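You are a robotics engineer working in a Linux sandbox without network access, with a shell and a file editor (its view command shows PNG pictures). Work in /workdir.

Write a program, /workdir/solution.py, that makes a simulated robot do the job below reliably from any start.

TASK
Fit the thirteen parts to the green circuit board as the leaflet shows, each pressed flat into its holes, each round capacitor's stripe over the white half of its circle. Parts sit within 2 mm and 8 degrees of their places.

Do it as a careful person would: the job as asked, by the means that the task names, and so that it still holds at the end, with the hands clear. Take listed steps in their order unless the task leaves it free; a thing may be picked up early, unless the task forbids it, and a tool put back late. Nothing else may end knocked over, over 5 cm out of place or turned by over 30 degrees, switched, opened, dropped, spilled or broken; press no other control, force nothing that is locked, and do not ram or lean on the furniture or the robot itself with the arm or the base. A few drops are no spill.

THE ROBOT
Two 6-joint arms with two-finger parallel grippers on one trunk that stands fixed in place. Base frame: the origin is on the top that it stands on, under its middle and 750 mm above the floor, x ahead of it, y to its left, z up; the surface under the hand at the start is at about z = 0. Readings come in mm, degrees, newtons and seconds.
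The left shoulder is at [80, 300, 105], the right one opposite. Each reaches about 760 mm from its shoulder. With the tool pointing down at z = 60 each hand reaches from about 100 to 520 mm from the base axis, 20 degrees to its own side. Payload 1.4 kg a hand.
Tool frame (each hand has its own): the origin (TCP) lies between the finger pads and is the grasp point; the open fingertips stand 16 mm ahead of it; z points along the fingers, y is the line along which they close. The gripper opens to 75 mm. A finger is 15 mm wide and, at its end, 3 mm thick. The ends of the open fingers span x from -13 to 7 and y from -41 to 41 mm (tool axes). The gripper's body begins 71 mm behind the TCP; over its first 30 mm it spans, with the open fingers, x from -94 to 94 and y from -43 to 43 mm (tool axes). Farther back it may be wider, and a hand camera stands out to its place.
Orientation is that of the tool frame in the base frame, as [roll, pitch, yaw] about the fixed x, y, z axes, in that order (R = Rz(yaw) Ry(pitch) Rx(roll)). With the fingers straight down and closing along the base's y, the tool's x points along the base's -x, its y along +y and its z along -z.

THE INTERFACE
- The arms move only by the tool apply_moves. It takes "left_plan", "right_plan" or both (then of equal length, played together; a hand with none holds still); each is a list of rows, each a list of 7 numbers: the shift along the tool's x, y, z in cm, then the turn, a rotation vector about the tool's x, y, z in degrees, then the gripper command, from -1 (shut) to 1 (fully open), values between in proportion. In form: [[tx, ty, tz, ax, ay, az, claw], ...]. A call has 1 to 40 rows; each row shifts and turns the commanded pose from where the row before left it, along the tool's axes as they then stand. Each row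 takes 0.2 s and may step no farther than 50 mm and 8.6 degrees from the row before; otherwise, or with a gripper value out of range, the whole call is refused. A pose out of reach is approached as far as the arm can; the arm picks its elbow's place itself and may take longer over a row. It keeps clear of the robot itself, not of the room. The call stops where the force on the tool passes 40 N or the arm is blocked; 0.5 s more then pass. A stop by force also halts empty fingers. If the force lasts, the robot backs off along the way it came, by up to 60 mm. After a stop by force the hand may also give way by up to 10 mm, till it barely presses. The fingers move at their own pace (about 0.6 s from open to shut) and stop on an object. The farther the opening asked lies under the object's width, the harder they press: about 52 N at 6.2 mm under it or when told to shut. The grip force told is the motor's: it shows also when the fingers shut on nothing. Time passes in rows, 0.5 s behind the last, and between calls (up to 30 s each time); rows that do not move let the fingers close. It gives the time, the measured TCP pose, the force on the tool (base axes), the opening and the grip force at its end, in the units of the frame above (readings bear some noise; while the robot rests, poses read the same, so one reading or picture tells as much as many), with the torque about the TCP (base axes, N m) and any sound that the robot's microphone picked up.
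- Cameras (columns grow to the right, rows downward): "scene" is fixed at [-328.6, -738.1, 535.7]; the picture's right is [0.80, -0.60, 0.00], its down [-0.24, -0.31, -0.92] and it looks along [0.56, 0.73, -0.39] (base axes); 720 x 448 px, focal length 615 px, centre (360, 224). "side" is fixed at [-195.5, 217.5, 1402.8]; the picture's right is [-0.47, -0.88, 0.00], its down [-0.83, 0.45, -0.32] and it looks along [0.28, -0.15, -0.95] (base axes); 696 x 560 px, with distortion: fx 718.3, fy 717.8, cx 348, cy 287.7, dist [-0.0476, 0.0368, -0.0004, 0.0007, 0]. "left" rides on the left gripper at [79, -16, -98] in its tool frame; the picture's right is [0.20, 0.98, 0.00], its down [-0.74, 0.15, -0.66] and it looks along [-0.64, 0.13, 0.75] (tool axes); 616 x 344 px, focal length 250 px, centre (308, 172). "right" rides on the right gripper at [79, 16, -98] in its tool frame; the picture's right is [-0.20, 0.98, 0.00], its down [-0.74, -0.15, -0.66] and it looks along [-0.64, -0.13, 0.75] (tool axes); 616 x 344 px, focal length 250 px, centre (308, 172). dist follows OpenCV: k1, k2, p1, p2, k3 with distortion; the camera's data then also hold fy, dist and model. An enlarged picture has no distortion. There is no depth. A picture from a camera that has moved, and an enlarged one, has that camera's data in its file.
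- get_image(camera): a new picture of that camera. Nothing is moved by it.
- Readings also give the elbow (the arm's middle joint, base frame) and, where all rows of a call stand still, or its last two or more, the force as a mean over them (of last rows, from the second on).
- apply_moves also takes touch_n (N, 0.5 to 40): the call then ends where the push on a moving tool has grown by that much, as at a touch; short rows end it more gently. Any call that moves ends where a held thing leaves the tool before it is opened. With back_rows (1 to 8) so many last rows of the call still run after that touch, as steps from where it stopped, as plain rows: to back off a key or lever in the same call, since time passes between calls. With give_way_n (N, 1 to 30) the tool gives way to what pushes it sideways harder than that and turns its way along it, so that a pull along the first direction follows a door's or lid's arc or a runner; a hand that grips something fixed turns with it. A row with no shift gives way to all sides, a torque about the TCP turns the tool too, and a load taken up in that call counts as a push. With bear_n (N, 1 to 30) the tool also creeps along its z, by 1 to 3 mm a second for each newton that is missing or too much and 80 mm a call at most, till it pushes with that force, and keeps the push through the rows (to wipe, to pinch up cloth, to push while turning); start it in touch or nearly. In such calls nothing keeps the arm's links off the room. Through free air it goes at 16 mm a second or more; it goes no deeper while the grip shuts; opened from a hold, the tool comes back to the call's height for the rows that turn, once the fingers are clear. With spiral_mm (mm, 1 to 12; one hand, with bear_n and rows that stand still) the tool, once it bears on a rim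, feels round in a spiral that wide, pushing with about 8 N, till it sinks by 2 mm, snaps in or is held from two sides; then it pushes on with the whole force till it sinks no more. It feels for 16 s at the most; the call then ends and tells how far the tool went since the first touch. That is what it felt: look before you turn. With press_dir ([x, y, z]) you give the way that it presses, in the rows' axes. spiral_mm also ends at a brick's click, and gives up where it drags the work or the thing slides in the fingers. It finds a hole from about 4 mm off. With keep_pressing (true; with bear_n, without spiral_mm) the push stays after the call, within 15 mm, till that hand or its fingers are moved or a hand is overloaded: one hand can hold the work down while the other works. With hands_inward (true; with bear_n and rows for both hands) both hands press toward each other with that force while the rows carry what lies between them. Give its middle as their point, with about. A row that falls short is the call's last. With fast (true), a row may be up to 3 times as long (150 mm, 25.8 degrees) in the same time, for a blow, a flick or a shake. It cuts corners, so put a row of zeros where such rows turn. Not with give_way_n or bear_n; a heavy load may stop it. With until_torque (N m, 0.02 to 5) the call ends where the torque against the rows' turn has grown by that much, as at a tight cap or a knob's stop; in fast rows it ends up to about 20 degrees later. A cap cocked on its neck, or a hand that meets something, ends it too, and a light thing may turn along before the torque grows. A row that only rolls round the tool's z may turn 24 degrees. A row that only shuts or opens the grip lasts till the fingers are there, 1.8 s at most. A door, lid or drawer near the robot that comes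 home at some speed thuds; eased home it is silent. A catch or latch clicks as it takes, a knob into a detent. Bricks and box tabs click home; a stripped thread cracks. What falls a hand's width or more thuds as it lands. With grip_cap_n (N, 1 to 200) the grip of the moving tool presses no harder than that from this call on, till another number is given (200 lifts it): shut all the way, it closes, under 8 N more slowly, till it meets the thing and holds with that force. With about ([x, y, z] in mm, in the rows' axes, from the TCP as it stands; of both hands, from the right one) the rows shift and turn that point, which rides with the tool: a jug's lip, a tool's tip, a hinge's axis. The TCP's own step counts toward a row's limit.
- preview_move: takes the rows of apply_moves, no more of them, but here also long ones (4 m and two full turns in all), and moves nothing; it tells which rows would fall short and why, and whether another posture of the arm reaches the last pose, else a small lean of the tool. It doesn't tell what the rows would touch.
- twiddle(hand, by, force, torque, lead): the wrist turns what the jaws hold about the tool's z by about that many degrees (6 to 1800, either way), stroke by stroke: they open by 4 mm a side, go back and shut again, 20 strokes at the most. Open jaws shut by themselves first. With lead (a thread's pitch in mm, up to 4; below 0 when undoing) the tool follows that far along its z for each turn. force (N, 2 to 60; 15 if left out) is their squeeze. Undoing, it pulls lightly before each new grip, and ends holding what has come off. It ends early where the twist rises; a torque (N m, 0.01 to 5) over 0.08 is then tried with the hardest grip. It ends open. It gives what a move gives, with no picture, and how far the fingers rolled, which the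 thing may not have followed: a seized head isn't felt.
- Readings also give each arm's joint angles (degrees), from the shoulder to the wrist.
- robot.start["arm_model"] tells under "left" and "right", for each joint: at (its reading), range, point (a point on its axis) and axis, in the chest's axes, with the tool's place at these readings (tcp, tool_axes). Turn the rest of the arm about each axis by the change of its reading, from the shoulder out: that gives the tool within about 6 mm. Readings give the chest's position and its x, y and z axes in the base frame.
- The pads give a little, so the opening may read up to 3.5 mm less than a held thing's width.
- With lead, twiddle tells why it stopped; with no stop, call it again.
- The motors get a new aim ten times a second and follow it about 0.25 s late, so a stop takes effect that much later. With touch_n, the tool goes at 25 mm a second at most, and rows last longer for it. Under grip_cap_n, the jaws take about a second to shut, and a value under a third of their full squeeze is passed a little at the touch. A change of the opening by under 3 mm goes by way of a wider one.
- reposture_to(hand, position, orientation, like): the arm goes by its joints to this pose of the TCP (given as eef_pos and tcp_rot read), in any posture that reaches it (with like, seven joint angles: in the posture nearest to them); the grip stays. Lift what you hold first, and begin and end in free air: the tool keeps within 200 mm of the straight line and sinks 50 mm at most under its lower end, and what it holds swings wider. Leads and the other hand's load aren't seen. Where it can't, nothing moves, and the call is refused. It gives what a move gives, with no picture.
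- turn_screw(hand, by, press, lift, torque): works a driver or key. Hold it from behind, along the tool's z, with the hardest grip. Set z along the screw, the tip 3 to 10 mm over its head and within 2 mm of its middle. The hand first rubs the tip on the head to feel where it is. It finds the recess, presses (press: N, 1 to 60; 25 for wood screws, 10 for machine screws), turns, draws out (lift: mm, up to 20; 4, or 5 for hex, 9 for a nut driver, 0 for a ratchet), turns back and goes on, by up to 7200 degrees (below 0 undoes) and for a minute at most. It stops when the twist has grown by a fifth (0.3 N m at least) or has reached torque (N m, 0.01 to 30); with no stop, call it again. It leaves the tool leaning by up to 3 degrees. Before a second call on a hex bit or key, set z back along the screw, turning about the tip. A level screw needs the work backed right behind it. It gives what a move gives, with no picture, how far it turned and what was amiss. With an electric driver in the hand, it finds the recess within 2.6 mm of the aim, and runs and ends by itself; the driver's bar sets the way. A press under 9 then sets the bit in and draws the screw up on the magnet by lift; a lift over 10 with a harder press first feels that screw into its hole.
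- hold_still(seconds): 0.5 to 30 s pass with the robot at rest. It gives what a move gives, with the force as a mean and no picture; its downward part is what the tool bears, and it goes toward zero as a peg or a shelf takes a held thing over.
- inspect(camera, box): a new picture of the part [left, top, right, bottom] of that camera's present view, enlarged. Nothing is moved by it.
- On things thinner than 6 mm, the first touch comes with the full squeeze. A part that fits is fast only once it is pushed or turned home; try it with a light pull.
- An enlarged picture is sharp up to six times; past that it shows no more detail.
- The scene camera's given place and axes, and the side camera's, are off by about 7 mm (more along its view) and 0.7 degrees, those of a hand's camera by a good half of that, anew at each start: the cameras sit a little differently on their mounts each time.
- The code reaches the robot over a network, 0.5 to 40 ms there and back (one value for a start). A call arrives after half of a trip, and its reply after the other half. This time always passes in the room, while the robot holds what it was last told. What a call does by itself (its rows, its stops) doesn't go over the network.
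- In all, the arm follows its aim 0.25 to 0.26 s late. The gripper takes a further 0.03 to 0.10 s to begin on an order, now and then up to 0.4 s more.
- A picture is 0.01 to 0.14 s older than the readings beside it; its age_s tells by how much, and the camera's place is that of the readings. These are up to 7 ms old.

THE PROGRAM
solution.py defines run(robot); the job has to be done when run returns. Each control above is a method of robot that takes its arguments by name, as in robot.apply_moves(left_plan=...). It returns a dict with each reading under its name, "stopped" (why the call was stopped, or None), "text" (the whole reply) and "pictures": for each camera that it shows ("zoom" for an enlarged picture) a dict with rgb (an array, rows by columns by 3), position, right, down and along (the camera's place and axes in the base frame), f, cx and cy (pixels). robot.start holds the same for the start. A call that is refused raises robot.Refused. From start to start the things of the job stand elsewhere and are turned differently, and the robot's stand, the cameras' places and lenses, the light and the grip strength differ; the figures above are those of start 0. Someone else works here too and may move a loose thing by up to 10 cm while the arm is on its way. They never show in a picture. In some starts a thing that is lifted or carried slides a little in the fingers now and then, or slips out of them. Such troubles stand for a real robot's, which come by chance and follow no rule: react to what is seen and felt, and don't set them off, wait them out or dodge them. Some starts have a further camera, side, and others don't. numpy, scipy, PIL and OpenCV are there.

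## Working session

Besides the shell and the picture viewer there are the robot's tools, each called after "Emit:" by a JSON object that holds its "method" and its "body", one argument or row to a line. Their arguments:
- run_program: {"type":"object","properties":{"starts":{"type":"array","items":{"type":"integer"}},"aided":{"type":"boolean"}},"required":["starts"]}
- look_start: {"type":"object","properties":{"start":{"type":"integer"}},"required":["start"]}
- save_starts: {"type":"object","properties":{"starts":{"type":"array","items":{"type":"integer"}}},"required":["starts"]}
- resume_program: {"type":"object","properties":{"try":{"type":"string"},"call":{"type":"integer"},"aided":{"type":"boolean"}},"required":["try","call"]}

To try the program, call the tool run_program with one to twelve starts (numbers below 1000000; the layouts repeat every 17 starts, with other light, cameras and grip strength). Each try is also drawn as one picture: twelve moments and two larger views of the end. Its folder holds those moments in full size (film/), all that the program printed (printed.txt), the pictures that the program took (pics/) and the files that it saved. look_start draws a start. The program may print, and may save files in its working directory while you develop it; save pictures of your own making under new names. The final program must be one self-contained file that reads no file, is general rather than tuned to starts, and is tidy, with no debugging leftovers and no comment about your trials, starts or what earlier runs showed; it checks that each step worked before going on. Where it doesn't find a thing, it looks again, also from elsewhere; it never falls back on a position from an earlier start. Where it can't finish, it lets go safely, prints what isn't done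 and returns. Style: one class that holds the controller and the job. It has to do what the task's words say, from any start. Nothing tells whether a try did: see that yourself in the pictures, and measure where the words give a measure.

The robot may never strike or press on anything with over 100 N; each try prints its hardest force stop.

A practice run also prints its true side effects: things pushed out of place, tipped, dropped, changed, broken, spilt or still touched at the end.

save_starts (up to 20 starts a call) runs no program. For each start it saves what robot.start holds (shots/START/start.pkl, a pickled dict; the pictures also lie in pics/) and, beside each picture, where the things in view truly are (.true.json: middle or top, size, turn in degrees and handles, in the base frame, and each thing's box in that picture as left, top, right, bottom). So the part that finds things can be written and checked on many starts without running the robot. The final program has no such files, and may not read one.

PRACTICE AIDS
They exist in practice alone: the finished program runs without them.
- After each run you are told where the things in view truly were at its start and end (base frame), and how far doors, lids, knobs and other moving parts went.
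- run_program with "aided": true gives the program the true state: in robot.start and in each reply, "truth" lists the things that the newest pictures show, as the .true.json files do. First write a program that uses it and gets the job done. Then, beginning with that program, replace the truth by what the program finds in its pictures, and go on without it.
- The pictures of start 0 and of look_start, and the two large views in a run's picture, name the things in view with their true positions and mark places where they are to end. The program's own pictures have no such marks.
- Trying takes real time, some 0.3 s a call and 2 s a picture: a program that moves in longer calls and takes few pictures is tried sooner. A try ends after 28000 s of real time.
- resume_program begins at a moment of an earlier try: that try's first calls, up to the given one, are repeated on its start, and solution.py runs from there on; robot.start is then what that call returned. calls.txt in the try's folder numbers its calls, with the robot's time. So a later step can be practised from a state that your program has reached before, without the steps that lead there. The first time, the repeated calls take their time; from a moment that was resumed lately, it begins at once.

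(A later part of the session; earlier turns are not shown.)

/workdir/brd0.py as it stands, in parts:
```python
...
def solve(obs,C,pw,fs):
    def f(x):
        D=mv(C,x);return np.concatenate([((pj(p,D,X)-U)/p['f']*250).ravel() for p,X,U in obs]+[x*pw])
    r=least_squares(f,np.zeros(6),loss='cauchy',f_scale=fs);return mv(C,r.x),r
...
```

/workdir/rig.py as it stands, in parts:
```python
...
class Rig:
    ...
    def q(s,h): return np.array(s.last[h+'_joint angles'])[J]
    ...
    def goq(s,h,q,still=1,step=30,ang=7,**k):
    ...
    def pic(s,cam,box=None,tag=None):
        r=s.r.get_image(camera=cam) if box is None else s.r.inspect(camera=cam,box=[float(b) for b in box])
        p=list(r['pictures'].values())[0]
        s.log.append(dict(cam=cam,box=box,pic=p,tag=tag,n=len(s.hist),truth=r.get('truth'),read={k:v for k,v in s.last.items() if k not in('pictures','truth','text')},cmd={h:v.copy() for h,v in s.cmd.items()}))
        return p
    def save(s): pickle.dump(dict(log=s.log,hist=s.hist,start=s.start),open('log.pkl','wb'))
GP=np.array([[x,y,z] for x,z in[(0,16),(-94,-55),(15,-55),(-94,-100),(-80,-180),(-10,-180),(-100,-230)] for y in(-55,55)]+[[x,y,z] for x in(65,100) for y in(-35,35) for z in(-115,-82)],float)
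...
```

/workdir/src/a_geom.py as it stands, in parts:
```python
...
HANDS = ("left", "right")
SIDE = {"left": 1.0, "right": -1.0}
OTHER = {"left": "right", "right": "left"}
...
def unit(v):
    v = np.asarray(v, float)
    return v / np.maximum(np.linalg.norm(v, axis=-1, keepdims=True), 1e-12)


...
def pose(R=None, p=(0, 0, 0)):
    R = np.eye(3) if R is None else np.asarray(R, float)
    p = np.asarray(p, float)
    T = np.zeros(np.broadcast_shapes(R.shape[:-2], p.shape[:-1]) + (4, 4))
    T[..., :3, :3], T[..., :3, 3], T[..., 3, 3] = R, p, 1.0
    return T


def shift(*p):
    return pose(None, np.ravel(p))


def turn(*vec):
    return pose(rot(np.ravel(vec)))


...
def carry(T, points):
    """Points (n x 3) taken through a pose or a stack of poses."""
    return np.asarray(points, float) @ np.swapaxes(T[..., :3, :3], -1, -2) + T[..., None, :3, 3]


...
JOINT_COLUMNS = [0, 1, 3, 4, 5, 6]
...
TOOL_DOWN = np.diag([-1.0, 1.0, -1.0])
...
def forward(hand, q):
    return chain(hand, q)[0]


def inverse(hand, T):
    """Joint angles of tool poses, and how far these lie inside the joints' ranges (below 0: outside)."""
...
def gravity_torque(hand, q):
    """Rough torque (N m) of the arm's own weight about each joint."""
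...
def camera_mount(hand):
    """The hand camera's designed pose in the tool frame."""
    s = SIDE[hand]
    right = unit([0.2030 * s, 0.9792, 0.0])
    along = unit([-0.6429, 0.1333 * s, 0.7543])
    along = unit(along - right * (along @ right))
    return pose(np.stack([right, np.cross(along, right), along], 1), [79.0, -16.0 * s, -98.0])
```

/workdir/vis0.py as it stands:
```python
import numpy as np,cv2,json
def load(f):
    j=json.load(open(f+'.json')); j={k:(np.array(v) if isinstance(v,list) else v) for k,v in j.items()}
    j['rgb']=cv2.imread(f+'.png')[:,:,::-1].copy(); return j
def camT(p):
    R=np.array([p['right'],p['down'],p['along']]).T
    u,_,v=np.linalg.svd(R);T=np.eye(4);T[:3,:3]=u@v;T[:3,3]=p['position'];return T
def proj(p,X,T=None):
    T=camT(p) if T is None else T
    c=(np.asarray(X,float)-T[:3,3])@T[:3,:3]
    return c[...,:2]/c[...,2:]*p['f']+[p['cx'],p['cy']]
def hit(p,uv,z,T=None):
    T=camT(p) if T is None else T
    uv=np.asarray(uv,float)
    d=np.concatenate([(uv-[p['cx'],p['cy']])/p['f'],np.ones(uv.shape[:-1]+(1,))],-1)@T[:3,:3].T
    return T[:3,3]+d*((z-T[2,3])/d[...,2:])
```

```bash
cd /workdir && cat rig.py && cat devcal.py && cat solution.py && cat kfit.py | head -60 && cat brd0.py && cat views.py
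```

```text
import numpy as np, time, pickle
from kin import *
np.set_printoptions(precision=1,suppress=True,linewidth=200)
H=('left','right')
def mount(h):
    s=1 if h=='left' else -1
    al=np.array([-79,16*s,98-5.]);al/=np.linalg.norm(al)
    r=np.array([16*s,79,0.]);r/=np.linalg.norm(r)
    return T_(np.array([r,np.cross(al,r),al]).T,[79,-16*s,-98])
class Rig:
    def __init__(s,robot):
        s.r=robot;s.last=robot.start;s.log=[];s.hist=[]
        s.arm={h:Arm(robot.start,h) for h in H} if 'arm_model' in robot.start else {h:Arm(pickle.load(open('/workdir/shots/0/start.pkl','rb')),h) for h in H}
        s.cmd={h:pose(robot.start,h) for h in H};s.g={h:robot.start[h+'_gripper_width']/37.5-1 for h in H}
        s.qc={h:s.q(h) for h in H};s.truth=robot.start.get('truth')
        s.start={k:v for k,v in robot.start.items()}
    def q(s,h): return np.array(s.last[h+'_joint angles'])[J]
    def rows(s,h,Ts):
        out=[];A=s.cmd[h]
        for T in Ts:
            D=inv(A)@T;out.append([float(x) for x in (*D[:3,3]/10,*rlog(D[:3,:3]),np.clip(s.g[h],-1,1))]);A=T
        s.cmd[h]=A;return out
    def play(s,h,Ts,quiet=False,**k):
        for i in range(0,len(Ts),40):
            s.last=s.r.apply_moves(**{h+'_plan':s.rows(h,Ts[i:i+40])},**k)
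        s.hist.append(dict(h=h,cmd=s.cmd[h].copy(),qc=s.qc[h].copy(),read={k:v for k,v in s.last.items() if k not in('pictures','text')}))
        M=pose(s.last,h);T=s.cmd[h]
        if not quiet or s.last['stopped']: print(h,'cmd',T[:3,3],'err',M[:3,3]-T[:3,3],'dq',s.q(h)-s.qc[h],'F',s.last[h+'_wrist_force'],s.last[h+'_gripper_width'],s.last['stopped'],[s.last[k] for k in s.last if 'reach' in k])
    def goq(s,h,q,still=1,step=30,ang=7,**k):
        a=s.qc[h];A=s.arm[h];n=1
        while True:
            Ts=[A.fk(a+(q-a)*i/n) for i in range(1,n+1)]
            P=[s.cmd[h]]+Ts
            m=max(max(np.linalg.norm(x[:3,3]-y[:3,3])/step,np.linalg.norm(rlog(x[:3,:3].T@y[:3,:3]))/ang) for x,y in zip(P,P[1:]))
            if m<=1 or n>200:break
            n=max(n+1,int(n*m))
        s.qc[h]=np.array(q,float);s.play(h,Ts+[Ts[-1]]*still,**k)
    def go(s,h,T,g=None,still=1,step=25,ang=7,**k):
        if g is not None:s.g[h]=g
        A=s.cmd[h];d=T[:3,3]-A[:3,3];w=rlog(A[:3,:3].T@T[:3,:3])
        n=max(1,int(np.ceil(max(np.linalg.norm(d)/step,np.linalg.norm(w)/ang))))
        Ts=[T_(A[:3,:3]@rv(w*i/n),A[:3,3]+d*i/n) for i in range(1,n+1)]
        q=s.arm[h].ik(T,s.qc[h])
        if q is not None:s.qc[h]=q
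        s.play(h,Ts+[T]*still,**k)
    def pic(s,cam,box=None,tag=None):
        r=s.r.get_image(camera=cam) if box is None else s.r.inspect(camera=cam,box=[float(b) for b in box])
        p=list(r['pictures'].values())[0]
        s.log.append(dict(cam=cam,box=box,pic=p,tag=tag,n=len(s.hist),truth=r.get('truth'),read={k:v for k,v in s.last.items() if k not in('pictures','truth','text')},cmd={h:v.copy() for h,v in s.cmd.items()}))
        return p
    def save(s): pickle.dump(dict(log=s.log,hist=s.hist,start=s.start),open('log.pkl','wb'))
GP=np.array([[x,y,z] for x,z in[(0,16),(-94,-55),(15,-55),(-94,-100),(-80,-180),(-10,-180),(-100,-230)] for y in(-55,55)]+[[x,y,z] for x in(65,100) for y in(-35,35) for z in(-115,-82)],float)
def safe(A,q,zmin=55):
    T=A.fk(q);P=GP@T[:3,:3].T+T[:3,3]
    if P[:,2].min()<zmin: return False
    if (P[:,0]>385+0.3*P[:,2]).any(): return False
    if (np.hypot(P[:,0],P[:,1])<130).any(): return False
    if (np.hypot(P[:,0]-60,np.abs(P[:,1])-300)<130).any(): return False
    return True
def safe_path(A,a,b,zmin=55): return all(safe(A,a+(b-a)*t,zmin) for t in np.linspace(0.1,1,10))
def look(A,h,target,dist,elev,az,roll,q=None):
    """tool pose whose camera looks at target"""
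    e,a=np.radians([elev,az]);al=-np.array([np.cos(e)*np.cos(a),np.cos(e)*np.sin(a),np.sin(e)])
    r=np.array([np.sin(a),-np.cos(a),0]);R=np.array([r,np.cross(al,r),al]).T@rv([0,0,roll])
    return T_(R,np.array(target)-al*dist)@inv(mount(h))
import numpy as np,cv2,pickle
from scipy.optimize import least_squares
exec(open('/workdir/src/a_geom.py').read())
import brd0,kfit
from vis0 import camT
brd0.HOLES[:]=kfit.X
RECT2=[((-94,22),(11,27)),((-64,22),(9,19)),((-24,27),(37,17)),((62,31),(37,17)),((100,26),(13,17)),((23,0),(37,39)),((-98,-24),(17,25)),((-62,-24),(25,19))]
brd0.RECTS[:]=[np.array([np.subtract(c,np.divide(s,2)),np.add(c,np.divide(s,2))]) for c,s in RECT2]
brd0.CIRC[:]=[(np.array(c,float),r,h) for c,r,h in[((-22,-24),13.1,1),((61,-6),7,1),((61,-34),7,1),((90,-34),7,1),((90,-6),7.2,0)]]
PLAY=np.array([.19,.05,.03,.1,.11,.08])
def qof(h,p): return inverse(h,camT(p)@inv(camera_mount(h)))[0]
class Cal:
    def __init__(s,B): s.B0=B;s.x=np.zeros(6+2*18);s.obs=[]
    def par(s,h,x=None):
        x=s.x if x is None else x;k=6+18*(h=='right');return x[k:k+6],x[k+6:k+12],x[k+12:k+18]
    def cam(s,h,q,side=0,x=None):
        m,o,c=s.par(h,x);return forward(h,q+o+c*gravity_torque(h,q)+PLAY*side)@camera_mount(h)@twist(m)
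    def B(s,x=None): return s.B0@twist((s.x if x is None else x)[:6]*[1,1,1,0,0,1])
    def fit(s):
        sig=np.r_[30,30,.5,1,1,5,np.tile([3,3,3,.4,.4,.4,1.2,.6,.8,2.5,1.5,1.5,.01,.1,.15,.4,.4,.3],2)]
        def res(x):
            out=[]
            for h in HANDS:
                O=[o for o in s.obs if o[0]==h]
                if not O:continue
                E=shift(0,0,-170)@inv(s.cam(h,np.array([o[1] for o in O]),np.array([o[2] for o in O]),x))@s.B(x)@np.array([o[3] for o in O])@shift(0,0,170)
                out.append((untwist(E)/[.4,.4,.4,.12,.12,.12]).ravel())
            return np.concatenate(out+[x/sig])
        r=least_squares(res,s.x,loss='soft_l1');s.x=r.x;return np.sqrt(np.mean(r.fun[:-42]**2))
import sys; sys.path.insert(0,'/workdir')
import rig
from rig import Rig,look,down,GP
from devcal import *
def safe(h,q,zmin,yb):
    T=forward(h,q);P=carry(T,GP)
    ok=(P[...,2].min(-1)>zmin)&~(P[...,0]>380+0.35*P[...,2]).any(-1)&~(np.hypot(P[...,0],P[...,1])<100).any(-1)
    ok&=~(np.hypot(P[...,0]-60,np.abs(P[...,1])-300)<95).any(-1)&~((P[...,0]>370)&(P[...,2]<95)).any(-1)
    return ok&(SIDE[h]*T[...,1,3]>-150)
def path_ok(h,a,b,yb): return safe(h,a+(b-a)*np.linspace(.05,1,20)[:,None],50,yb).all()
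def run(robot):
    c=Rig(robot);rng=np.random.default_rng(1)
    tr=robot.start['truth']
    yb={102:-67,130:34,175:134}[int(tr[0]['centre'][0])]
    cal=Cal(turn(0,0,-90));cal.B0[:3,3]=[282,yb,20]
    home={h:inverse(h,pose(TOOL_DOWN,[280,300*SIDE[h],140]))[0] for h in HANDS}
    def move(h,q):
        if not path_ok(h,c.qc[h],q,yb): c.goq(h,home[h],quiet=True,still=0)
        c.goq(h,q,quiet=True,still=4)
        return np.sign(c.q(h)-c.qc[h])
    def cands(h,tgt,d0,d1,N=60000):
        q=rng.uniform(JOINT_LOW+4,JOINT_HIGH-4,(N,6))
        n=unit(rng.normal(size=(N,3)));n[:,2]=np.abs(n[:,2]);d=rng.uniform(d0,d1,(N,1))
        r=unit(np.cross(n,rng.normal(size=(N,3))));R=np.stack([r,np.cross(-n,r),-n],-1)@rot(np.c_[rng.uniform(-22,-5,N),rng.uniform(-25,25,N),np.zeros(N)])
        q,room=inverse(h,pose(R,tgt+n*d)@inv(camera_mount(h)));k=(room>5);q,n=q[k],n[k];k=safe(h,q,52,yb)
        return q[k],n[k]
    def views(h,tgt,d0,d1,m):
        q,n=cands(h,tgt,d0,d1);got=[];sc=n[:,2].copy()
        while len(got)<m and len(q) and sc.max()>-5:
            i=np.argmax(sc)
            if path_ok(h,c.qc[h],q[i],yb) or (path_ok(h,home[h],q[i],yb)):
                if not path_ok(h,q[i],home[h],yb): sc[i]=-9;continue
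                got.append(n[i]);sc=np.where(sc>-5,-(n@np.array(got).T).max(1)+.25*n[:,2],-9);yield q[i]
            else: sc[i]=-9
    for h in HANDS:c.goq(h,home[h],quiet=True)
    for h in HANDS:
        for q in views(h,np.array([282,yb+30*SIDE[h],20.]),190,230,8):
            side=move(h,q);p=c.pic(h,tag='board');Cp=inv(cal.B())@cal.cam(h,qof(h,p),side)
            u,v=brd0.pj(p,Cp,[[0,0,0.]])[0];u=np.clip(u,150,466);v=np.clip(v,85,259)
            z=c.pic(h,[u-150,v-84,u+150,v+84],tag='boardz')
            r=brd0.locate([p,z],Cp)
            if r: cal.obs.append((h,qof(h,z),side,r[0]));cal.fit()
        print(h,len(cal.obs),cal.fit(),cal.B()[:3,3])
        for k,t in enumerate(tr[:13]):
            ctr=np.array(t['centre'])
            if (ctr[1]>-20+yb*.3)!=(h=='left'):continue
            for q in views(h,ctr,140,205,7):
                side=move(h,q);C=cal.cam(h,c.q(h),side);x=(ctr-C[:3,3])@C[:3,:3];u,v=x[:2]/x[2]*250+[308,172]
                b=max(29,250*(np.linalg.norm(t['size'])/2+3)/x[2]);u=np.clip(u,b*1.79,616-b*1.79);v=np.clip(v,b,344-b)
                z=c.pic(h,[u-b*1.79,v-b,u+b*1.79,v+b],tag=('part',k,t['name']));c.log[-1]['C']=cal.cam(h,qof(h,z),side)
        c.goq(h,home[h],quiet=True)
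    c.start['cal']=(cal.x,cal.B0,cal.obs)
    c.save()
from brd0 import *
from rig import mount
np.set_printoptions(precision=2,suppress=True,linewidth=200)
SL=[((-94,22),[(0,11),(0,-11)]),((-64,22),[(0,3.8),(0,-3.8)]),((-24,27),[(-14,1),(14,1),(0,-4.6)]),((62,31),[(-14,1),(14,1),(0,-4.6)]),((100,26),[(-2,3.8),(-2,-3.8)]),((23,0),[(-8,15),(8,15),(-13,-15),(13,-15)]),((-98,-24),[(5,4.3),(5,-4.3)]),((-62,-24),[(-6.5,5),(6.5,5),(-6.5,-5),(6.5,-5)]),((-22,-24),[(-5,0),(5,0)]),((61,-6),[(-2.5,0),(2.5,0)]),((61,-34),[(-2.5,0),(2.5,0)]),((90,-34),[(-2.5,0),(2.5,0)]),((90,-6),[(-3,0),(3,0)])]
X=np.array([np.add(c,p) for c,ps in SL for p in ps],float)
if __name__=='__main__':
    X0=np.load('tmp/holes.npy');M,_=cv2.estimateAffinePartial2D(X0,X);print(M*1000);print((X0@M[:,:2].T+M[:,2]-X).T)
    O=pickle.load(open('tmp/cal1.pkl','rb'))
    for o in O:
        obs=[(p,X[[k[0] for k in m]],np.array([k[1] for k in m])) for p,m in zip(o['ps'],o['ms']) if m]
        o['C'],r=solve(obs,o['C'],.0002,.1);o['res']=np.median(np.abs(r.fun[:-6]))
    print(np.mean([o['res'] for o in O]))
    pickle.dump(O,open('tmp/cal2.pkl','wb'))
    for h in('left','right'):
        Ms=np.array([inv(pose(o['read'],h))@camT(o['ps'][0]) for o in O if o['h']==h]);print(Ms.mean(0).round(4)*100,Ms.std(0)[:3,3])
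    s=pickle.load(open('shots/0/start.pkl','rb'))
    for h in('left','right'):
        A=Arm(s,h);E=np.array([np.r_[(D:=inv(A.fk(np.array(o['read'][h+'_joint angles'])[J]))@pose(o['read'],h))[:3,3],rlog(D[:3,:3])] for o in O if o['h']==h]);print(E.mean(0),E.std(0))
import numpy as np,cv2,pickle
from kin import *
from vis0 import camT
from scipy.optimize import least_squares
px=lambda *a:(np.array(a,float).reshape(-1,2)-[750,420])/[6,-6]
RECTS=[px(151,205,219,368),px(338,229,394,343),px(495,204,718,306),px(1011,180,1234,282),px(1311,209,1390,312),px(778,299,1001,535),px(109,488,213,639),px(302,505,455,620)]
CIRC=[(px(618.5,562)[0],13.1,1),(px(1117,452)[0],7,1),(px(1118,621)[0],7,1),(px(1292,620)[0],7,1),(px(1291,452)[0],7.2,0)]
HOLES=px(185,220,185,352,366,263,366,308.5,522,249,690,249,606,283,1038,224,1206,224,1122,258,1338,237,1338,283,841,327,936,327,811,507,967,507,190,537,190,589,339,532,417,532,339,593,417,593,588.5,562,648.5,562,1102,452,1132,452,1103,621,1133,621,1277,620,1307,620,1273,452,1309,452)
def template(S,holes=HOLES):
    K=4*S if S<5 else 2*S
    im=np.full((int(120*K),int(240*K)),70,np.uint8)
    P=lambda p:tuple(np.round(((np.array(p)+[120,60])*K-0.5)*16).astype(int).tolist())
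    cv2.rectangle(im,P((-108,-48)),P((108,48)),50,-1,8,4)
    for r in RECTS:
        lo,hi=r.min(0),r.max(0)
        cv2.rectangle(im,P(lo-.35),P(hi+.35),240,-1,8,4);cv2.rectangle(im,P(lo+.35),P(hi-.35),50,-1,8,4)
    for c,r,h in CIRC:
        cv2.circle(im,P(c),int((r+.35)*K*16),240,-1,8,4);cv2.circle(im,P(c),int((r-.35)*K*16),50,-1,8,4)
        if h: cv2.ellipse(im,P(c),(int(r*K*16),)*2,0,90,270,240,-1,8,4)
    for c in holes:
        cv2.circle(im,P(c),int(1.8*K*16),240,-1,8,4);cv2.circle(im,P(c),int(1.0*K*16),30,-1,8,4)
    return cv2.resize(im,(int(240*S),int(120*S)),interpolation=cv2.INTER_AREA).astype(np.float32)
def Kmat(p): return np.array([[p['f'],0,p['cx']-.5],[0,p['f'],p['cy']-.5],[0,0,1]])
def Hom(p,C,S,o=(-120,-60)):
    "C camera in board frame; maps template px to image px"
    E=inv(C);return Kmat(p)@E[:3][:,[0,1,3]]@np.array([[1/S,0,o[0]+.5/S],[0,1/S,o[1]+.5/S],[0,0,1]])
def rect(p,C,S,o=(-120,-60),size=(240,120),ch=0):
    im=p['rgb'][:,:,ch] if ch is not None else p['rgb']
    return cv2.warpPerspective(im.astype(np.float32),Hom(p,C,S,o),(int(size[0]*S),int(size[1]*S)),flags=cv2.INTER_LINEAR|cv2.WARP_INVERSE_MAP)
def pj(p,C,X):
    X=np.asarray(X,float)
    if X.shape[-1]==2:X=np.c_[X,np.zeros(len(X))]
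    c=(X-C[:3,3])@C[:3,:3];return c[:,:2]/c[:,2:]*p['f']+[p['cx']-.5,p['cy']-.5]
TP={}
def match(p,C,S,pts,half,search,thr,blur=0.25):
    if S not in TP:TP[S]=cv2.GaussianBlur(template(S),(0,0),blur*S)
    t=TP[S];r=rect(p,C,S);out=[];h=int(half*S);s=int(search*S)
    t=cv2.copyMakeBorder(t,h+s,h+s,h+s,h+s,cv2.BORDER_REPLICATE);r=cv2.copyMakeBorder(r,h+s,h+s,h+s,h+s,cv2.BORDER_CONSTANT)
    for k,c in enumerate(pts):
        i,j=np.round((c+[120,60])*S).astype(int)+h+s
        m=cv2.matchTemplate(r[j-h-s:j+h+s,i-h-s:i+h+s],t[j-h:j+h,i-h:i+h],cv2.TM_CCOEFF_NORMED)
        _,v,_,(x,y)=cv2.minMaxLoc(m)
        if v<thr or not(0<x<2*s and 0<y<2*s):continue
        dx=.5*(m[y,x-1]-m[y,x+1])/(m[y,x-1]-2*v+m[y,x+1]-1e-9);dy=.5*(m[y-1,x]-m[y+1,x])/(m[y-1,x]-2*v+m[y+1,x]-1e-9)
        out.append((k,pj(p,C,[c+np.array([x+dx-s,y+dy-s])/S])[0],v))
    return out
def mv(C,x): return C@T_(rv(x[3:]),x[:3])
def solve(obs,C,pw,fs):
    def f(x):
        D=mv(C,x);return np.concatenate([((pj(p,D,X)-U)/p['f']*250).ravel() for p,X,U in obs]+[x*pw])
    r=least_squares(f,np.zeros(6),loss='cauchy',f_scale=fs);return mv(C,r.x),r
CEN=np.array([r.mean(0) for r in RECTS]+[c[0] for c in CIRC])
def locate(ps,C):
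    p=ps[0]
    if 1 not in TP:TP[1]=cv2.GaussianBlur(template(1),(0,0),.6)
    best=(-9,)
    t=cv2.GaussianBlur(TP[1],(0,0),1.2);t=t-cv2.GaussianBlur(t,(0,0),5)
    for sc in(-12,0,12):
      for a in np.arange(-9,10,3):
        D=T_(rv([0,0,a]),[0,0,sc])@C
        r=rect(p,D,1,(-170,-110),(340,220),None);g=cv2.blur(((r[...,1]>1.35*r[...,0])&(r[...,1]>40)).astype(np.float32),(7,7))>.35
        r=r[...,0];r=np.clip(r-cv2.medianBlur(r.astype(np.uint8),9),0,60)*g
        m=cv2.matchTemplate(cv2.GaussianBlur(r.astype(np.float32),(0,0),1.2),t,cv2.TM_CCORR);_,v,_,(x,y)=cv2.minMaxLoc(m)
        if v>best[0]:best=(v,T_(None,[50-x,50-y,0])@D)
    C=best[1]
    for S,half,search,thr,pw,fs in((2,14,8,.45,.05,2),(2,12,4,.5,.02,1),(4,5,2,.6,.01,.5)):
        pts=CEN if half>10 else HOLES
        m=match(p,C,S,pts,half,search,thr)
        if len(m)<4:return None
        C,r=solve([(p,pts[[k[0] for k in m]],np.array([k[1] for k in m]))],C,pw,fs)
    for it in range(2):
        obs=[];ms=[]
        for p in ps:
            m=match(p,C,8,HOLES,2.4,1,.75 if p['f']>300 else .7);ms.append(m)
            if m:obs.append((p,HOLES[[k[0] for k in m]],np.array([k[1] for k in m])))
        if sum(map(len,ms))<10:return None
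        C,r=solve(obs,C,.002,.2)
    return C,ms,np.median(np.abs(r.fun[:-6]))
if __name__=='__main__':
    out=[]
    for run,yb in(('005_start0',-70),('005_start1',30)):
        D=pickle.load(open(f'runs/{run}/log.pkl','rb'));L=D['log'];B=T_(rv([0,0,-90]),[282,yb,20])
        for i in range(0,len(L),2):
            ps=[L[i]['pic'],L[i+1]['pic']]
            r=locate(ps,inv(B)@camT(ps[0]))
            if r is None: print(run,i,'fail');continue
            out.append(dict(run=run,h=L[i]['cam'],i=i,C=r[0],ms=r[1],res=r[2],ps=[{k:v for k,v in p.items() if k!='rgb'} for p in ps],read=L[i]['read'],hist=D['hist'][:L[i]['n']][-2:]))
    print(len(out),np.round([o['res'] for o in out],2),[len(o['ms'][1]) for o in out])
    pickle.dump(out,open('tmp/cal0.pkl','wb'))
import pickle,numpy as np,cv2,sys
from devcal import *
from mont import mont
SHORT={'black mains inlet':'inlet','yellow film capacitor':'film','blue varistor':'varistor','mains choke':'choke','large black capacitor':'large','silver heat sink':'silver','yellow transformer':'trafo','black heat sink':'black','green terminal block':'terminal','copper rod coil':'coil','small green capacitor':'small'}
def gather():
    V={}
    for run in('008_start0','008_start1','008_start2'):
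        D=pickle.load(open(f'runs/{run}/log.pkl','rb'))
        for l in D['log']:
            if l['tag'][0]=='part':
                _,k,n=l['tag'];V.setdefault((SHORT[n],run[-1],k),dict(truth=D['start']['truth'][k],views=[]))['views'].append(dict(l['pic'],C=l['C']))
    pickle.dump(V,open('tmp/views.pkl','wb'))
def upright(v,ctr,half,S=300):
    "virtual camera aimed at ctr, with world up at the top"
    C=v['C'];al=unit(ctr-C[:3,3]);r=unit(np.cross(al,UP));R=np.stack([r,np.cross(al,r),al],1);f=S/2/half*np.linalg.norm(ctr-C[:3,3])
    K=np.array([[f,0,S/2-.5],[0,f,S/2-.5],[0,0,1]]);Hm=brd0.Kmat(v)@C[:3,:3].T@R@np.linalg.inv(K)
    return dict(rgb=cv2.warpPerspective(v['rgb'],Hm,(S,S),flags=cv2.INTER_CUBIC|cv2.WARP_INVERSE_MAP),C=pose(R,C[:3,3]),f=f,cx=S/2,cy=S/2)
if __name__=='__main__':
    if sys.argv[1]=='g': gather();sys.exit()
    V=pickle.load(open('tmp/views.pkl','rb'));ims=[]
    for a in sys.argv[1:]:
        n,s=a.split(':')
        for k,d in V.items():
            if k[0]==n and k[1]==s:
                vs=d['views'];ctr=np.array(d['truth']['centre'])
                for v in (vs+vs*5)[:5]:
                    im=upright(v,ctr,np.linalg.norm(d['truth']['size'])/2+3,280)['rgb'][:,:,::-1]
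                    ims.append((255*(im/255.)**.7).astype(np.uint8))
                break
    mont(ims,'tmp/a.png',5)
```

View /workdir/start0/pics/000_scene.png

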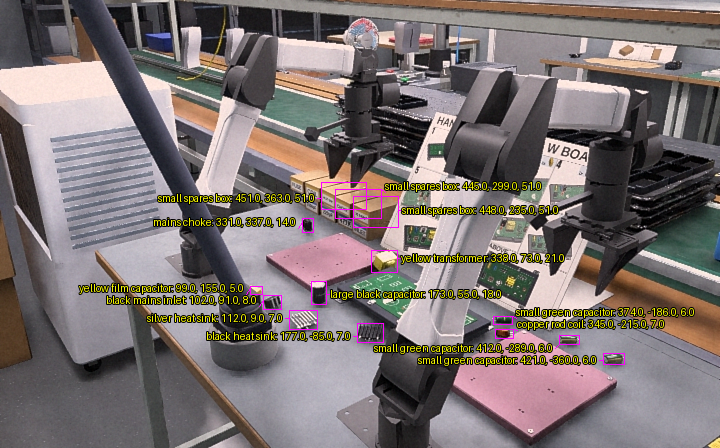

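```bash
cd /workdir && ls runs runs/008_start0 shots/0 && python3 - <<'E'
import json,glob,pickle,numpy as np
for s in range(17):
    try: d=pickle.load(open(f'shots/{s}/start.pkl','rb'))
    except: continue
    T={}
    for f in glob.glob(f'shots/{s}/pics/*.true.json'):
        j=json.load(open(f))
        if s==0 and 'scene' in f: print(str(j)[:800])
        for t in (j if isinstance(j,list) else j.get('things',[])):
            T[(t['name'],tuple(t.get('centre',t.get('top',[0]))))]=t
    print(s,' '.join(f"{k[0].split()[-2][:3]}{k[0].split()[-1][:3]}({k[1][0]:.0f},{k[1][1]:.0f},{k[1][2]:.0f})t{t.get('tilt',0):.0f}" for k,t in sorted(T.items()) if max(t['size'])<40))
E
```

```text
runs:
002_start1
003_start0
004_start0
005_start0
005_start1
006_start0
007_start0
007_start1
007_start2
008_start0
008_start1
008_start2

runs/008_start0:
calls.txt
film
film.png
log.pkl
pics
printed.txt
solution.py

shots/0:
pics
start.pkl
{'time_s': 0.0, 'things': [{'name': 'black mains inlet', 'centre': [102.0, 91.0, 8.0], 'size': [16.0, 24.0, 20.0], 'yaw': -80.0, 'tilt': 19, 'foot_top_z': [-4.0, 19.0], 'box': [263, 295, 281, 309]}, {'name': 'yellow film capacitor', 'centre': [99.0, 155.0, 5.0], 'size': [10.0, 26.0, 24.0], 'yaw': -158.0, 'tilt': 90, 'foot_top_z': [0.0, 10.0], 'box': [250, 286, 262, 294]}, {'name': 'blue varistor', 'centre': [369.0, -25.0, 4.0], 'size': [8.0, 18.0, 24.0], 'yaw': -114.0, 'tilt': 90, 'foot_top_z': [0.0, 8.0]}, {'name': 'mains choke', 'centre': [331.0, 337.0, 14.0], 'size': [24.0, 18.0, 28.0], 'yaw': -103.0, 'tilt': 0, 'foot_top_z': [0.0, 28.0], 'box': [302, 218, 313, 232]}, {'name': 'large black capacitor', 'centre': [173.0, 55.0, 18.0], 'size': [25.0, 25.0, 37.0], 'yaw': -27.0, 'tilt': 0, 'f
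0 heasin(177,-85,7)t90 maiinl(102,91,8)t19 bluvar(369,-25,4)t90 rodcoi(345,-215,7)t90 terblo(201,-139,8)t27 blacap(173,55,18)t0 maicho(331,337,14)t0 heasin(112,9,7)t90 grecap(374,-186,6)t90 grecap(412,-289,6)t90 grecap(421,-360,6)t90 filcap(99,155,5)t90 yeltra(338,73,21)t17
1 heasin(403,-250,7)t90 maiinl(130,220,8)t19 bluvar(118,167,4)t90 rodcoi(145,-212,7)t90 terblo(360,-43,6)t90 blacap(334,457,18)t0 maicho(231,442,14)t0 heasin(373,77,7)t90 grecap(106,-6,6)t90 grecap(157,-9,6)t90 grecap(318,-106,6)t90 filcap(289,259,19)t90 yeltra(149,113,17)t0
2 heasin(342,-208,10)t89 maiinl(175,190,8)t19 bluvar(339,540,4)t90 rodcoi(188,45,7)t90 terblo(355,-6,6)t90 blacap(167,263,13)t90 maicho(241,522,14)t0 heasin(157,340,7)t90 grecap(103,-79,6)t90 grecap(146,-210,6)t90 grecap(260,-274,6)t90 filcap(149,37,5)t90 yeltra(70,483,17)t0
3 heasin(249,-224,7)t90 maiinl(222,277,8)t19 bluvar(313,417,18)t90 rodcoi(143,48,7)t90 terblo(322,-23,6)t90 blacap(140,141,18)t0 maicho(279,539,14)t0 heasin(120,429,7)t90 grecap(142,-26,6)t90 grecap(157,-245,6)t90 grecap(383,-237,6)t90 filcap(374,252,5)t90 yeltra(269,274,20)t22
4 heasin(132,470,7)t90 maiinl(82,627,8)t19 bluvar(145,747,4)t90 rodcoi(185,403,7)t90 terblo(427,49,6)t90 blacap(87,781,18)t0 maicho(301,786,12)t90 heasin(368,567,7)t90 grecap(216,15,6)t90 grecap(266,23,6)t90 grecap(436,191,6)t90 filcap(320,818,5)t90 yeltra(339,633,27)t0
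5 heasin(386,-147,11)t85 maiinl(335,479,20)t0 bluvar(169,265,4)t90 rodcoi(208,-166,7)t90 terblo(153,-158,6)t90 blacap(110,399,18)t0 maicho(195,210,14)t0 heasin(196,545,7)t90 grecap(119,90,6)t90 grecap(218,38,6)t90 grecap(261,-246,6)t90 filcap(288,328,5)t90 yeltra(133,198,17)t0
7 heasin(147,-57,7)t90 maiinl(88,-13,8)t19 bluvar(38,166,4)t90 rodcoi(296,-340,7)t90 terblo(7,-160,6)t90 blacap(128,376,18)t0 maicho(169,91,14)t0 heasin(365,147,8)t98 grecap(178,-71,6)t90 grecap(186,-159,25)t0 grecap(481,-214,6)t90 filcap(145,179,5)t90 yeltra(347,396,17)t0
8 maiinl(137,632,8)t19 bluvar(353,368,4)t90 rodcoi(495,7,7)t90 terblo(153,-55,6)t90 blacap(115,385,18)t0 maicho(119,583,14)t0 heasin(268,608,21)t90 grecap(22,99,6)t90 grecap(448,80,6)t90 filcap(208,751,5)t90 yeltra(313,697,17)t0
9 heasin(303,-114,18)t97 maiinl(79,103,8)t19 bluvar(194,379,4)t90 rodcoi(222,-172,23)t3 terblo(358,-181,20)t0 blacap(135,45,18)t0 maicho(170,136,14)t0 heasin(149,275,7)t90 grecap(142,-57,6)t90 grecap(182,45,6)t90 grecap(231,-374,6)t90 filcap(347,284,19)t90 yeltra(242,440,17)t0
11 heasin(279,-20,14)t55 maiinl(238,512,8)t19 bluvar(368,233,4)t90 rodcoi(68,-39,7)t90 terblo(233,-278,6)t90 blacap(331,473,18)t0 maicho(233,273,12)t90 heasin(369,282,10)t90 grecap(112,-212,6)t90 grecap(168,168,6)t90 grecap(257,-115,20)t90 filcap(129,125,5)t90 yeltra(362,71,17)t0
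12 heasin(111,74,7)t90 maiinl(170,122,8)t19 bluvar(184,430,4)t90 rodcoi(392,-247,7)t90 terblo(199,-62,9)t10 blacap(26,166,18)t0 maicho(136,-38,14)t0 heasin(305,420,7)t90 grecap(100,-161,6)t90 grecap(188,-177,25)t1 grecap(397,-317,6)t90 filcap(173,40,5)t90 yeltra(121,190,17)t0
13 heasin(177,-4,7)t90 maiinl(204,323,8)t19 bluvar(336,370,4)t90 rodcoi(221,-159,7)t90 terblo(92,-110,6)t90 blacap(151,204,12)t90 maicho(114,-16,14)t0 heasin(159,266,10)t89 grecap(98,-170,6)t90 grecap(251,-347,20)t90 grecap(430,-292,6)t90 filcap(419,213,5)t90 yeltra(105,83,17)t0
14 heasin(231,-302,18)t15 maiinl(241,196,8)t19 bluvar(435,61,4)t90 rodcoi(272,-372,23)t4 terblo(127,-499,6)t90 blacap(164,38,18)t0 maicho(298,214,14)t0 heasin(266,40,21)t90 grecap(147,-201,6)t90 grecap(149,-132,6)t90 grecap(165,-271,6)t90 filcap(52,99,5)t90 yeltra(76,-108,17)t0
15 heasin(426,-286,7)t90 maiinl(379,374,8)t90 bluvar(170,389,4)t90 rodcoi(149,-234,7)t90 terblo(495,-226,6)t90 blacap(150,146,18)t0 maicho(119,193,14)t0 heasin(180,94,7)t90 grecap(113,47,6)t90 grecap(124,-69,6)t90 grecap(273,-120,6)t90 filcap(347,468,5)t90 yeltra(339,233,27)t0
16 heasin(290,52,7)t90 maiinl(99,682,8)t19 bluvar(201,784,4)t90 rodcoi(408,159,7)t90 terblo(365,299,10)t180 blacap(258,839,18)t0 maicho(35,740,14)t0 heasin(161,543,7)t90 grecap(42,157,6)t90 grecap(215,204,20)t90 grecap(418,46,6)t90 filcap(295,766,14)t126 yeltra(145,467,17)t0
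```

```bash
cd /workdir && cat runs/006_start0/solution.py | head -50; cat hyst.py; cat > fr.py <<'E'
from devcal import *
np.set_printoptions(precision=2,suppress=True,linewidth=200)
for run in('005_start0','005_start1','008_start0','008_start1','008_start2'):
    D=pickle.load(open(f'runs/{run}/log.pkl','rb'))
    for h in HANDS:
        H=[x for x in D['hist'] if x['h']==h]
        qc=np.array([inverse(h,x['cmd'])[0] for x in H]);q=np.array([np.array(x['read'][h+'_joint angles'])[JOINT_COLUMNS] for x in H])
        dq=np.diff(qc,axis=0);e=(q-qc)[1:];tau=gravity_torque(h,q[1:]);out=[]
        for j in range(6):
            k=np.abs(dq[:,j])>4;s=np.sign(dq[k,j])
            A=np.c_[s*0+1,s,tau[k,j],s*np.abs(tau[k,j])]
            c=np.linalg.solve(A.T@A+np.diag([0,0,1e-2,1e-2]),A.T@e[k,j]);out.append(f"{c} {np.std(e[k,j]-A@c):.2f}")
        print(run,h,len(H));print('   '+' | '.join(out))
E
python3 fr.py
```

```text
import sys; sys.path.insert(0,'/workdir')
from rig import *
def run(robot):
    c=Rig(robot);h='left';A=c.arm[h]
    c.goq(h,A.ik(T_(down(),[300,300,140])),quiet=True)
    q=A.ik(T_(down(-60),[275,0,70]),c.qc[h]);c.goq(h,q,still=0,quiet=True)
    box=[308-140,172-140,308+140,172+16]
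    c.pic(h,tag='full')
    for i in range(4):c.pic(h,box,tag='t')
    for i in range(3):
        c.last=robot.hold_still(seconds=1.0);c.pic(h,box,tag='t')
    for j in range(6):
        st=.25 if j<3 else .4
        for d in [1]*9+[-1]*14+[1]*5:
            q=c.qc[h].copy();q[j]+=d*st;c.goq(h,q,still=1,quiet=True);c.pic(h,box,tag=j)
    c.save()
from kfit import *
import brd0
D=pickle.load(open('runs/006_start0/log.pkl','rb'));L=D['log'];h='left';A=Arm(D['start'],h)
Mn=T_(Ro.from_matrix([[.2030,-.7386,-.6429],[.9792,.1531,.1333],[0,-.6565,.7543]]).as_matrix(),[79,-16,-98])
B=T_(rv([0,0,-90+.82]),[281,-66.7,20])
C=locate([L[0]['pic'],L[1]['pic']],inv(B)@camT(L[0]['pic']))[0];out=[];prev=camT(L[0]['pic'])
for l in L[1:]:
    p=l['pic'];Tc=camT(p);C=C@inv(prev)@Tc;prev=Tc
    for half,se in((4,3),(2.4,1)):
        m=match(p,C,8,HOLES,half,se,.7);C,r=solve([(p,X[[k[0] for k in m]],np.array([k[1] for k in m]))],C,.0002,.2)
    qc=D['hist'][l['n']-1]['qc'];qr=np.array(l['read'][h+'_joint angles'])[J]
    def ik(T):
        q=qr.copy()
        for it in range(4):
            F,P,Ax=A.chain(q);e=np.r_[T[:3,3]-F[:3,3],np.radians(rlog(T[:3,:3]@F[:3,:3].T))]
            q+=np.degrees(np.linalg.solve(np.vstack([np.cross(Ax,F[:3,3]-P).T,Ax.T]),e))
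        return q
    out.append((l['tag'],qc,qr,ik(Tc@inv(Mn)),ik(B@C@inv(mv(Mn,np.array([3,2.9,3.3,-.4,-.5,.5])))),len(m)))
pickle.dump(out,open('tmp/hyst.pkl','wb'))
for o in out[:7]:print(o[2]-o[1],o[3]-o[1],o[4]-o[1])
np.set_printoptions(linewidth=250)
for j in range(6):
    R=[o for o in out if o[0]==j];c0=R[-1][1][j]
    print('joint',j);print(np.array([[o[1][j]-c0,o[3][j]-c0,o[4][j]-o[3][j]] for o in R]).T)
005_start0 left 32
   [ 0.06 -0.19  0.    0.  ] 0.18 | [-0.06 -0.32  0.03 -0.13] 0.16 | [-1.46  2.98  0.34 -0.8 ] 0.32 | [-0.15 -0.66 -0.11 -0.87] 0.30 | [ 0.19 -0.91  0.02 -0.46] 0.12 | [ 0.13 -0.85  0.43 -0.42] 0.18
005_start0 right 32
   [ 0.13 -0.28  0.    0.  ] 0.19 | [-0.06  0.08  0.03 -0.18] 0.17 | [ 0.14 -0.14 -0.   -0.2 ] 0.19 | [ 0.14 -0.78  0.23  0.13] 0.22 | [ 0.07 -0.79  0.1  -1.14] 0.12 | [ 0.05 -0.98 -0.14  0.21] 0.25
005_start1 left 32
   [ 0.04 -0.32  0.    0.  ] 0.15 | [-0.35 -0.84  0.1  -0.05] 0.19 | [-0.98  2.37  0.22 -0.71] 0.30 | [ 0.21 -0.83 -0.3  -0.44] 0.25 | [-0.07 -0.8   0.84 -0.52] 0.13 | [ 0.02 -0.61  0.06  0.63] 0.21
005_start1 right 32
   [ 0.06 -0.34  0.    0.  ] 0.14 | [-0.52  0.08  0.1  -0.18] 0.22 | [-0.69  0.08  0.16 -0.22] 0.36 | [ 0.01 -0.73 -0.33 -1.01] 0.34 | [-0.04 -0.7   0.57 -0.91] 0.09 | [-0.06 -0.8  -1.02  0.03] 0.27
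008_start0 left 91
   [ 0.1  -0.21  0.    0.  ] 0.24 | [-0.31 -0.26  0.06 -0.14] 0.23 | [ 0.38 -0.35 -0.05 -0.13] 0.28 | [ 0.05 -0.96  0.74  0.56] 0.27 | [ 0.01 -0.95  0.35 -0.08] 0.29 | [ 0.12 -1.18 -1.27  5.95] 0.62
008_start0 right 69
   [-0.11 -0.3   0.    0.  ] 0.19 | [ 0.03 -0.25  0.   -0.11] 0.19 | [ 1.41 -1.41 -0.23  0.08] 0.24 | [-0.34 -0.87  0.48  0.38] 0.39 | [-0.02 -1.1  -0.03 -0.24] 0.31 | [ 0.02 -1.28  0.76  4.87] 0.69
008_start1 left 119
   [ 0.15 -0.33  0.    0.  ] 0.30 | [-0.26 -0.54  0.03 -0.07] 0.30 | [ 0.7  -0.95 -0.09 -0.  ] 0.36 | [-0.13 -0.96  0.16 -0.21] 0.41 | [ 0.02 -0.91  0.36 -0.13] 0.27 | [ 0.21 -1.08 -0.18  6.19] 0.72
008_start1 right 55
   [ 0.15 -0.32  0.    0.  ] 0.21 | [-0.06 -0.13  0.02 -0.16] 0.25 | [ 0.65 -0.84 -0.11 -0.01] 0.34 | [-0.04 -1.04  0.61  0.44] 0.45 | [ 0.05 -0.94  0.37  0.18] 0.26 | [ 0.11 -1.19  0.38  3.87] 0.67
008_start2 left 111
   [-0.17 -0.46  0.    0.  ] 0.22 | [-0.04 -0.08  0.03 -0.16] 0.20 | [-0.34  0.14  0.05 -0.22] 0.27 | [ 0.03 -0.93  0.29  0.  ] 0.38 | [ 0.03 -1.04  0.31  0.55] 0.26 | [-0.12 -1.38 -1.4   9.72] 0.76
008_start2 right 75
   [-0.   -0.42  0.    0.  ] 0.22 | [ 0.19 -0.13 -0.02 -0.16] 0.22 | [-0.08 -0.79  0.04 -0.02] 0.38 | [-0.01 -0.76 -0.07 -0.45] 0.36 | [ 0.09 -1.19  0.84  0.91] 0.26 | [-0.06 -1.38  0.31  6.84] 0.73
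```

```bash
cd /workdir && cat > solution.py <<'E'
import sys; sys.path.insert(0,'/workdir')
from rig import Rig
from devcal import *
def run(robot):
    c=Rig(robot);rng=np.random.default_rng(1);out=[]
    def play(h,qs,tag=None,**k):
        c.qc[h]=qs[-1];c.play(h,list(forward(h,np.array(qs))),quiet=True,**k)
        if tag: out.append((tag,qs[-1],c.q(h),pose(Rotation.from_euler('xyz',c.last[h+'_tcp_rot'],degrees=True).as_matrix(),c.last[h+'_eef_pos']),c.last['time_s'],c.last[h+'_wrist_force']))
    h='left'
    for pi,p0 in enumerate(([280,100,90],)):
        T0=pose(turn(0,0,-40)[:3,:3]@TOOL_DOWN,p0);c.goq(h,inverse(h,shift(0,0,25)@T0)[0],quiet=True)
        for n in(2,4,8,16):
            for i in range(14):
                d=np.zeros(3) if i<4 else rng.uniform(-2,2,3)*[1,1,0]
                q=inverse(h,shift(d)@T0)[0];qa=inverse(h,shift(d+[0,0,25])@T0)[0]
                s=np.where(np.abs(q-qa)>.3,np.sign(q-qa),1);qb=q-s*np.maximum(np.abs(q-qa),[1.5,4,4,4,4,4])
                a=c.qc[h]
                play(h,[a+(qb-a)*t for t in(.5,1,1)]+[qb+(q-qb)*t for t in np.arange(1,n+1)/n]+[q],('land',n,i))
                if i==13:
                    for k in range(3): play(h,[q]*3,('still',n,k))
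        for per in(1,2):
          for m in(6,12):
            for i in range(10):
                q=inverse(h,shift(rng.uniform(-3,3,3))@T0)[0]
                amp=np.array([.9,2.4,2.4,2.4,2.4,2.4])
                play(h,[q+amp*[1,1,-1,1,1,1]*(-1)**k*(1-k/m*.7) for k in range(m) for _ in range(per)]+[q],('dither',per*100+m,i))
    pickle.dump(out,open('out.pkl','wb'))
    # two hands
    for h in HANDS:c.goq(h,inverse(h,pose(TOOL_DOWN,[280,300*SIDE[h],140]))[0],quiet=True)
    s=.5**.5;M=np.array([250,0,140.])
    def fr(z,x): z=unit(z);x=unit(x-z*(z@x));return np.stack([x,np.cross(z,x),z],1)
    TA=pose(fr([0,1,-1],np.array([0,1,1.])),M);TB=pose(fr([0,-1,-1],np.array([-1,0,0.])),M)
    print(inverse('right',TA),inverse('left',TB))
    c.g['right']=-.3;c.g['left']=-.3
    c.goq('right',inverse('right',TA)[0]);
    for back in(120,80,50,35,25,15,5):
        c.goq('left',inverse('left',TB@shift(0,0,-back))[0],still=2);print(c.last['text'][:0],[ (k,v) for k,v in c.last.items() if k not in robot.start])
        c.pic('left',tag=back);c.pic('right',tag=back);c.pic('scene',tag=back)
    c.goq('left',inverse('left',TB@shift(0,0,-120))[0])
    c.save()
E
python3 - <<'E'
import sys;sys.path.insert(0,'/workdir')
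from devcal import *
M=np.array([250,0,140.])
def fr(z,x): z=unit(z);x=unit(x-z*(z@x));return np.stack([x,np.cross(z,x),z],1)
TA=pose(fr([0,1,-1],np.array([0,1,1.])),M);TB=pose(fr([0,-1,-1],np.array([-1,0,0.])),M)
print(inverse('right',TA),inverse('left',TB),inverse('left',TB@shift(0,0,-120)))
E
```

```text
(array([ 38.53, -12.6 , 133.27,  27.41,  56.42, 138.39]), np.float64(-20.394937468580594)) (array([ 37.94,  -2.1 , 116.87,  33.64,  56.1 ,  47.79]), np.float64(54.10417785064903)) (array([ 22.63,  -8.96, 102.28,  65.64,  49.26,  30.52]), np.float64(22.36254576014106))
```

```bash
cd /workdir && cat > ho.py <<'E'
from devcal import *
from rig import GP
np.set_printoptions(precision=2,suppress=True,linewidth=200)
def best(D,a='right',seed=0,zs=(70,140)):
    rng=np.random.default_rng(seed);N=300000
    TA=pose(Rotation.random(N,random_state=seed).as_matrix(),rng.uniform([200,-80,zs[0]],[300,80,zs[1]],(N,3)))
    TB=TA@D;qa,ra=inverse(a,TA);qb,rb=inverse(OTHER[a],TB);rc=inverse(OTHER[a],TB@shift(0,0,-70))[1]
    r=np.minimum(np.minimum(ra,rb),rc);k=np.where(r>0)[0]
    Pa,Pb=carry(TA[k],GP),carry(TB[k],GP);P=np.concatenate([Pa,Pb],1)
    ok=(P[...,2].min(1)>60)&(P[...,0].max(1)<380)&(np.hypot(P[...,0],P[...,1]).min(1)>110);k=k[ok]
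    if not len(k):return None
    i=k[np.argmax(r[k])];return len(k),r[i],TA[i],qa[i],qb[i]
def fr(z,x): z=unit(z);x=unit(x);return np.stack([x,np.cross(z,x),z],1)
if __name__=='__main__':
  for n,D in dict(cam_perp=fr([-1,0,0],[0,1,0]),cam_perp2=fr([-1,0,0],[0,-1,0]),back_perp=fr([1,0,0],[0,1,0]),back_perp2=fr([1,0,0],[0,-1,0]),opp=fr([0,0,-1],[0,1,0]),opp2=fr([0,0,-1],[0,-1,0])).items():
    r=best(pose(D));print(n,r and (r[0],r[1],r[2][:3,3],r[2][:3,2],r[3],r[4]))
E
python3 ho.py
```

```text
cam_perp (81, np.float64(18.85139895677071), array([239.59, -49.06, 118.59]), array([-0.24,  0.66, -0.71]), array([ 25.91,  -1.8 , 126.27,  49.68,  45.68,  99.15]), array([ 68.34,  -9.12, 130.85,  12.93,  87.97, -91.2 ]))
cam_perp2 (193, np.float64(36.463643618841445), array([273.24, -58.9 , 139.26]), array([ 0.06,  0.81, -0.58]), array([ 20.69,  -8.54, 131.84,  25.95,  42.54,  68.65]), array([ 70.96,  -4.73, 129.36,  -1.17, 132.97,  63.67]))
back_perp (907, np.float64(51.40591986818086), array([280.54, -25.87, 133.68]), array([-0.01,  0.72, -0.7 ]), array([ 41.16,  -7.01, 116.59,  36.59,  56.89, -53.48]), array([ 43.05,  -3.03, 119.87,  20.36,  71.55,  56.82]))
back_perp2 (344, np.float64(34.14685307435691), array([227.06,  45.11, 127.15]), array([-0.39,  0.68, -0.62]), array([ 49.55,   7.88, 103.55,  45.34,  42.48, -60.66]), array([ 68.11, -25.33, 135.53,  31.79,  95.69, -83.85]))
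opp None
opp2 None
```

```bash
cd /workdir && python3 - <<'E'
s=open('solution.py').read()
i=s.index("    s=.5**.5");j=s.index("    c.g['right']=-.3")
s=s[:i]+"    TA=forward('right',np.array([20.69,-8.54,131.84,25.95,42.54,68.65]));TB=TA@pose(np.array([[0,-1,0],[0,0,1],[-1,0,0.]]).T@np.eye(3))\n    z=np.array([-1,0,0.]);x=np.array([0,-1,0.]);TB=TA@pose(np.stack([x,np.cross(z,x),z],1))\n"+s[j:]
s=s.replace("    c.save()","""    c.g['left']=1;c.g['right']=1
    for h in HANDS:c.goq(h,inverse(h,pose(TOOL_DOWN,[280,300*SIDE[h],140]))[0],quiet=True)
    # portraits of the right gripper
    import rig
    for g in(-1,0.):
      for roll in(0,45,90,135,180):
        TA=pose(turn(0,0,roll-45)[:3,:3]@TOOL_DOWN,[270,-120,110]);q,room=inverse('right',TA)
        if room<0:print('no',roll);continue
        c.g['right']=g;c.goq('right',q,quiet=True)
        tgt=carry(TA,[[-15,0,-30]])[0]
        if roll==0 and g==-1:
            N=200000;q=rng.uniform(JOINT_LOW+4,JOINT_HIGH-4,(N,6));T=forward('left',q);C=T@camera_mount('left');v=tgt-C[:,:3,3];d=np.linalg.norm(v,axis=1);P=carry(T,rig.GP)
            ok=(P[...,2].min(1)>60)&(P[...,0].max(1)<380)&(np.hypot(P[...,0],P[...,1]).min(1)>110)&(P[...,1].min(1)>30)&(d<300)&(np.hypot(P[...,0]-60,P[...,1]-300).min(1)>110)
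            l=np.einsum('ni,nij->nj',v,C[:,:3,:3]);ok&=(l[:,2]>0)&(np.abs(l[:,0]/l[:,2])<.6)&(l[:,1]/l[:,2]>-.4)&(l[:,1]/l[:,2]<0)
            k=np.where(ok)[0];i=k[np.argmin(np.abs(v[k,2]/d[k])+np.abs(v[k,0]/d[k]))];print(len(k),q[i],C[i,:3,3]);c.goq('left',q[i],quiet=True)
        p=c.pic('left',tag=('por',g,roll));u,v=brd0.pj(p,camT(p),[tgt])[0]
        c.pic('left',[u-125,v-70,u+125,v+70],tag=('porz',g,roll))
        u,v=brd0.pj(p,camT(p),carry(TA,[[0,0,-5]]))[0];c.pic('left',[u-62,v-35,u+62,v+35],tag=('porzz',g,roll))
    c.save()""")
open('solution.py','w').write(s)
E
```

```text
(no output)
```

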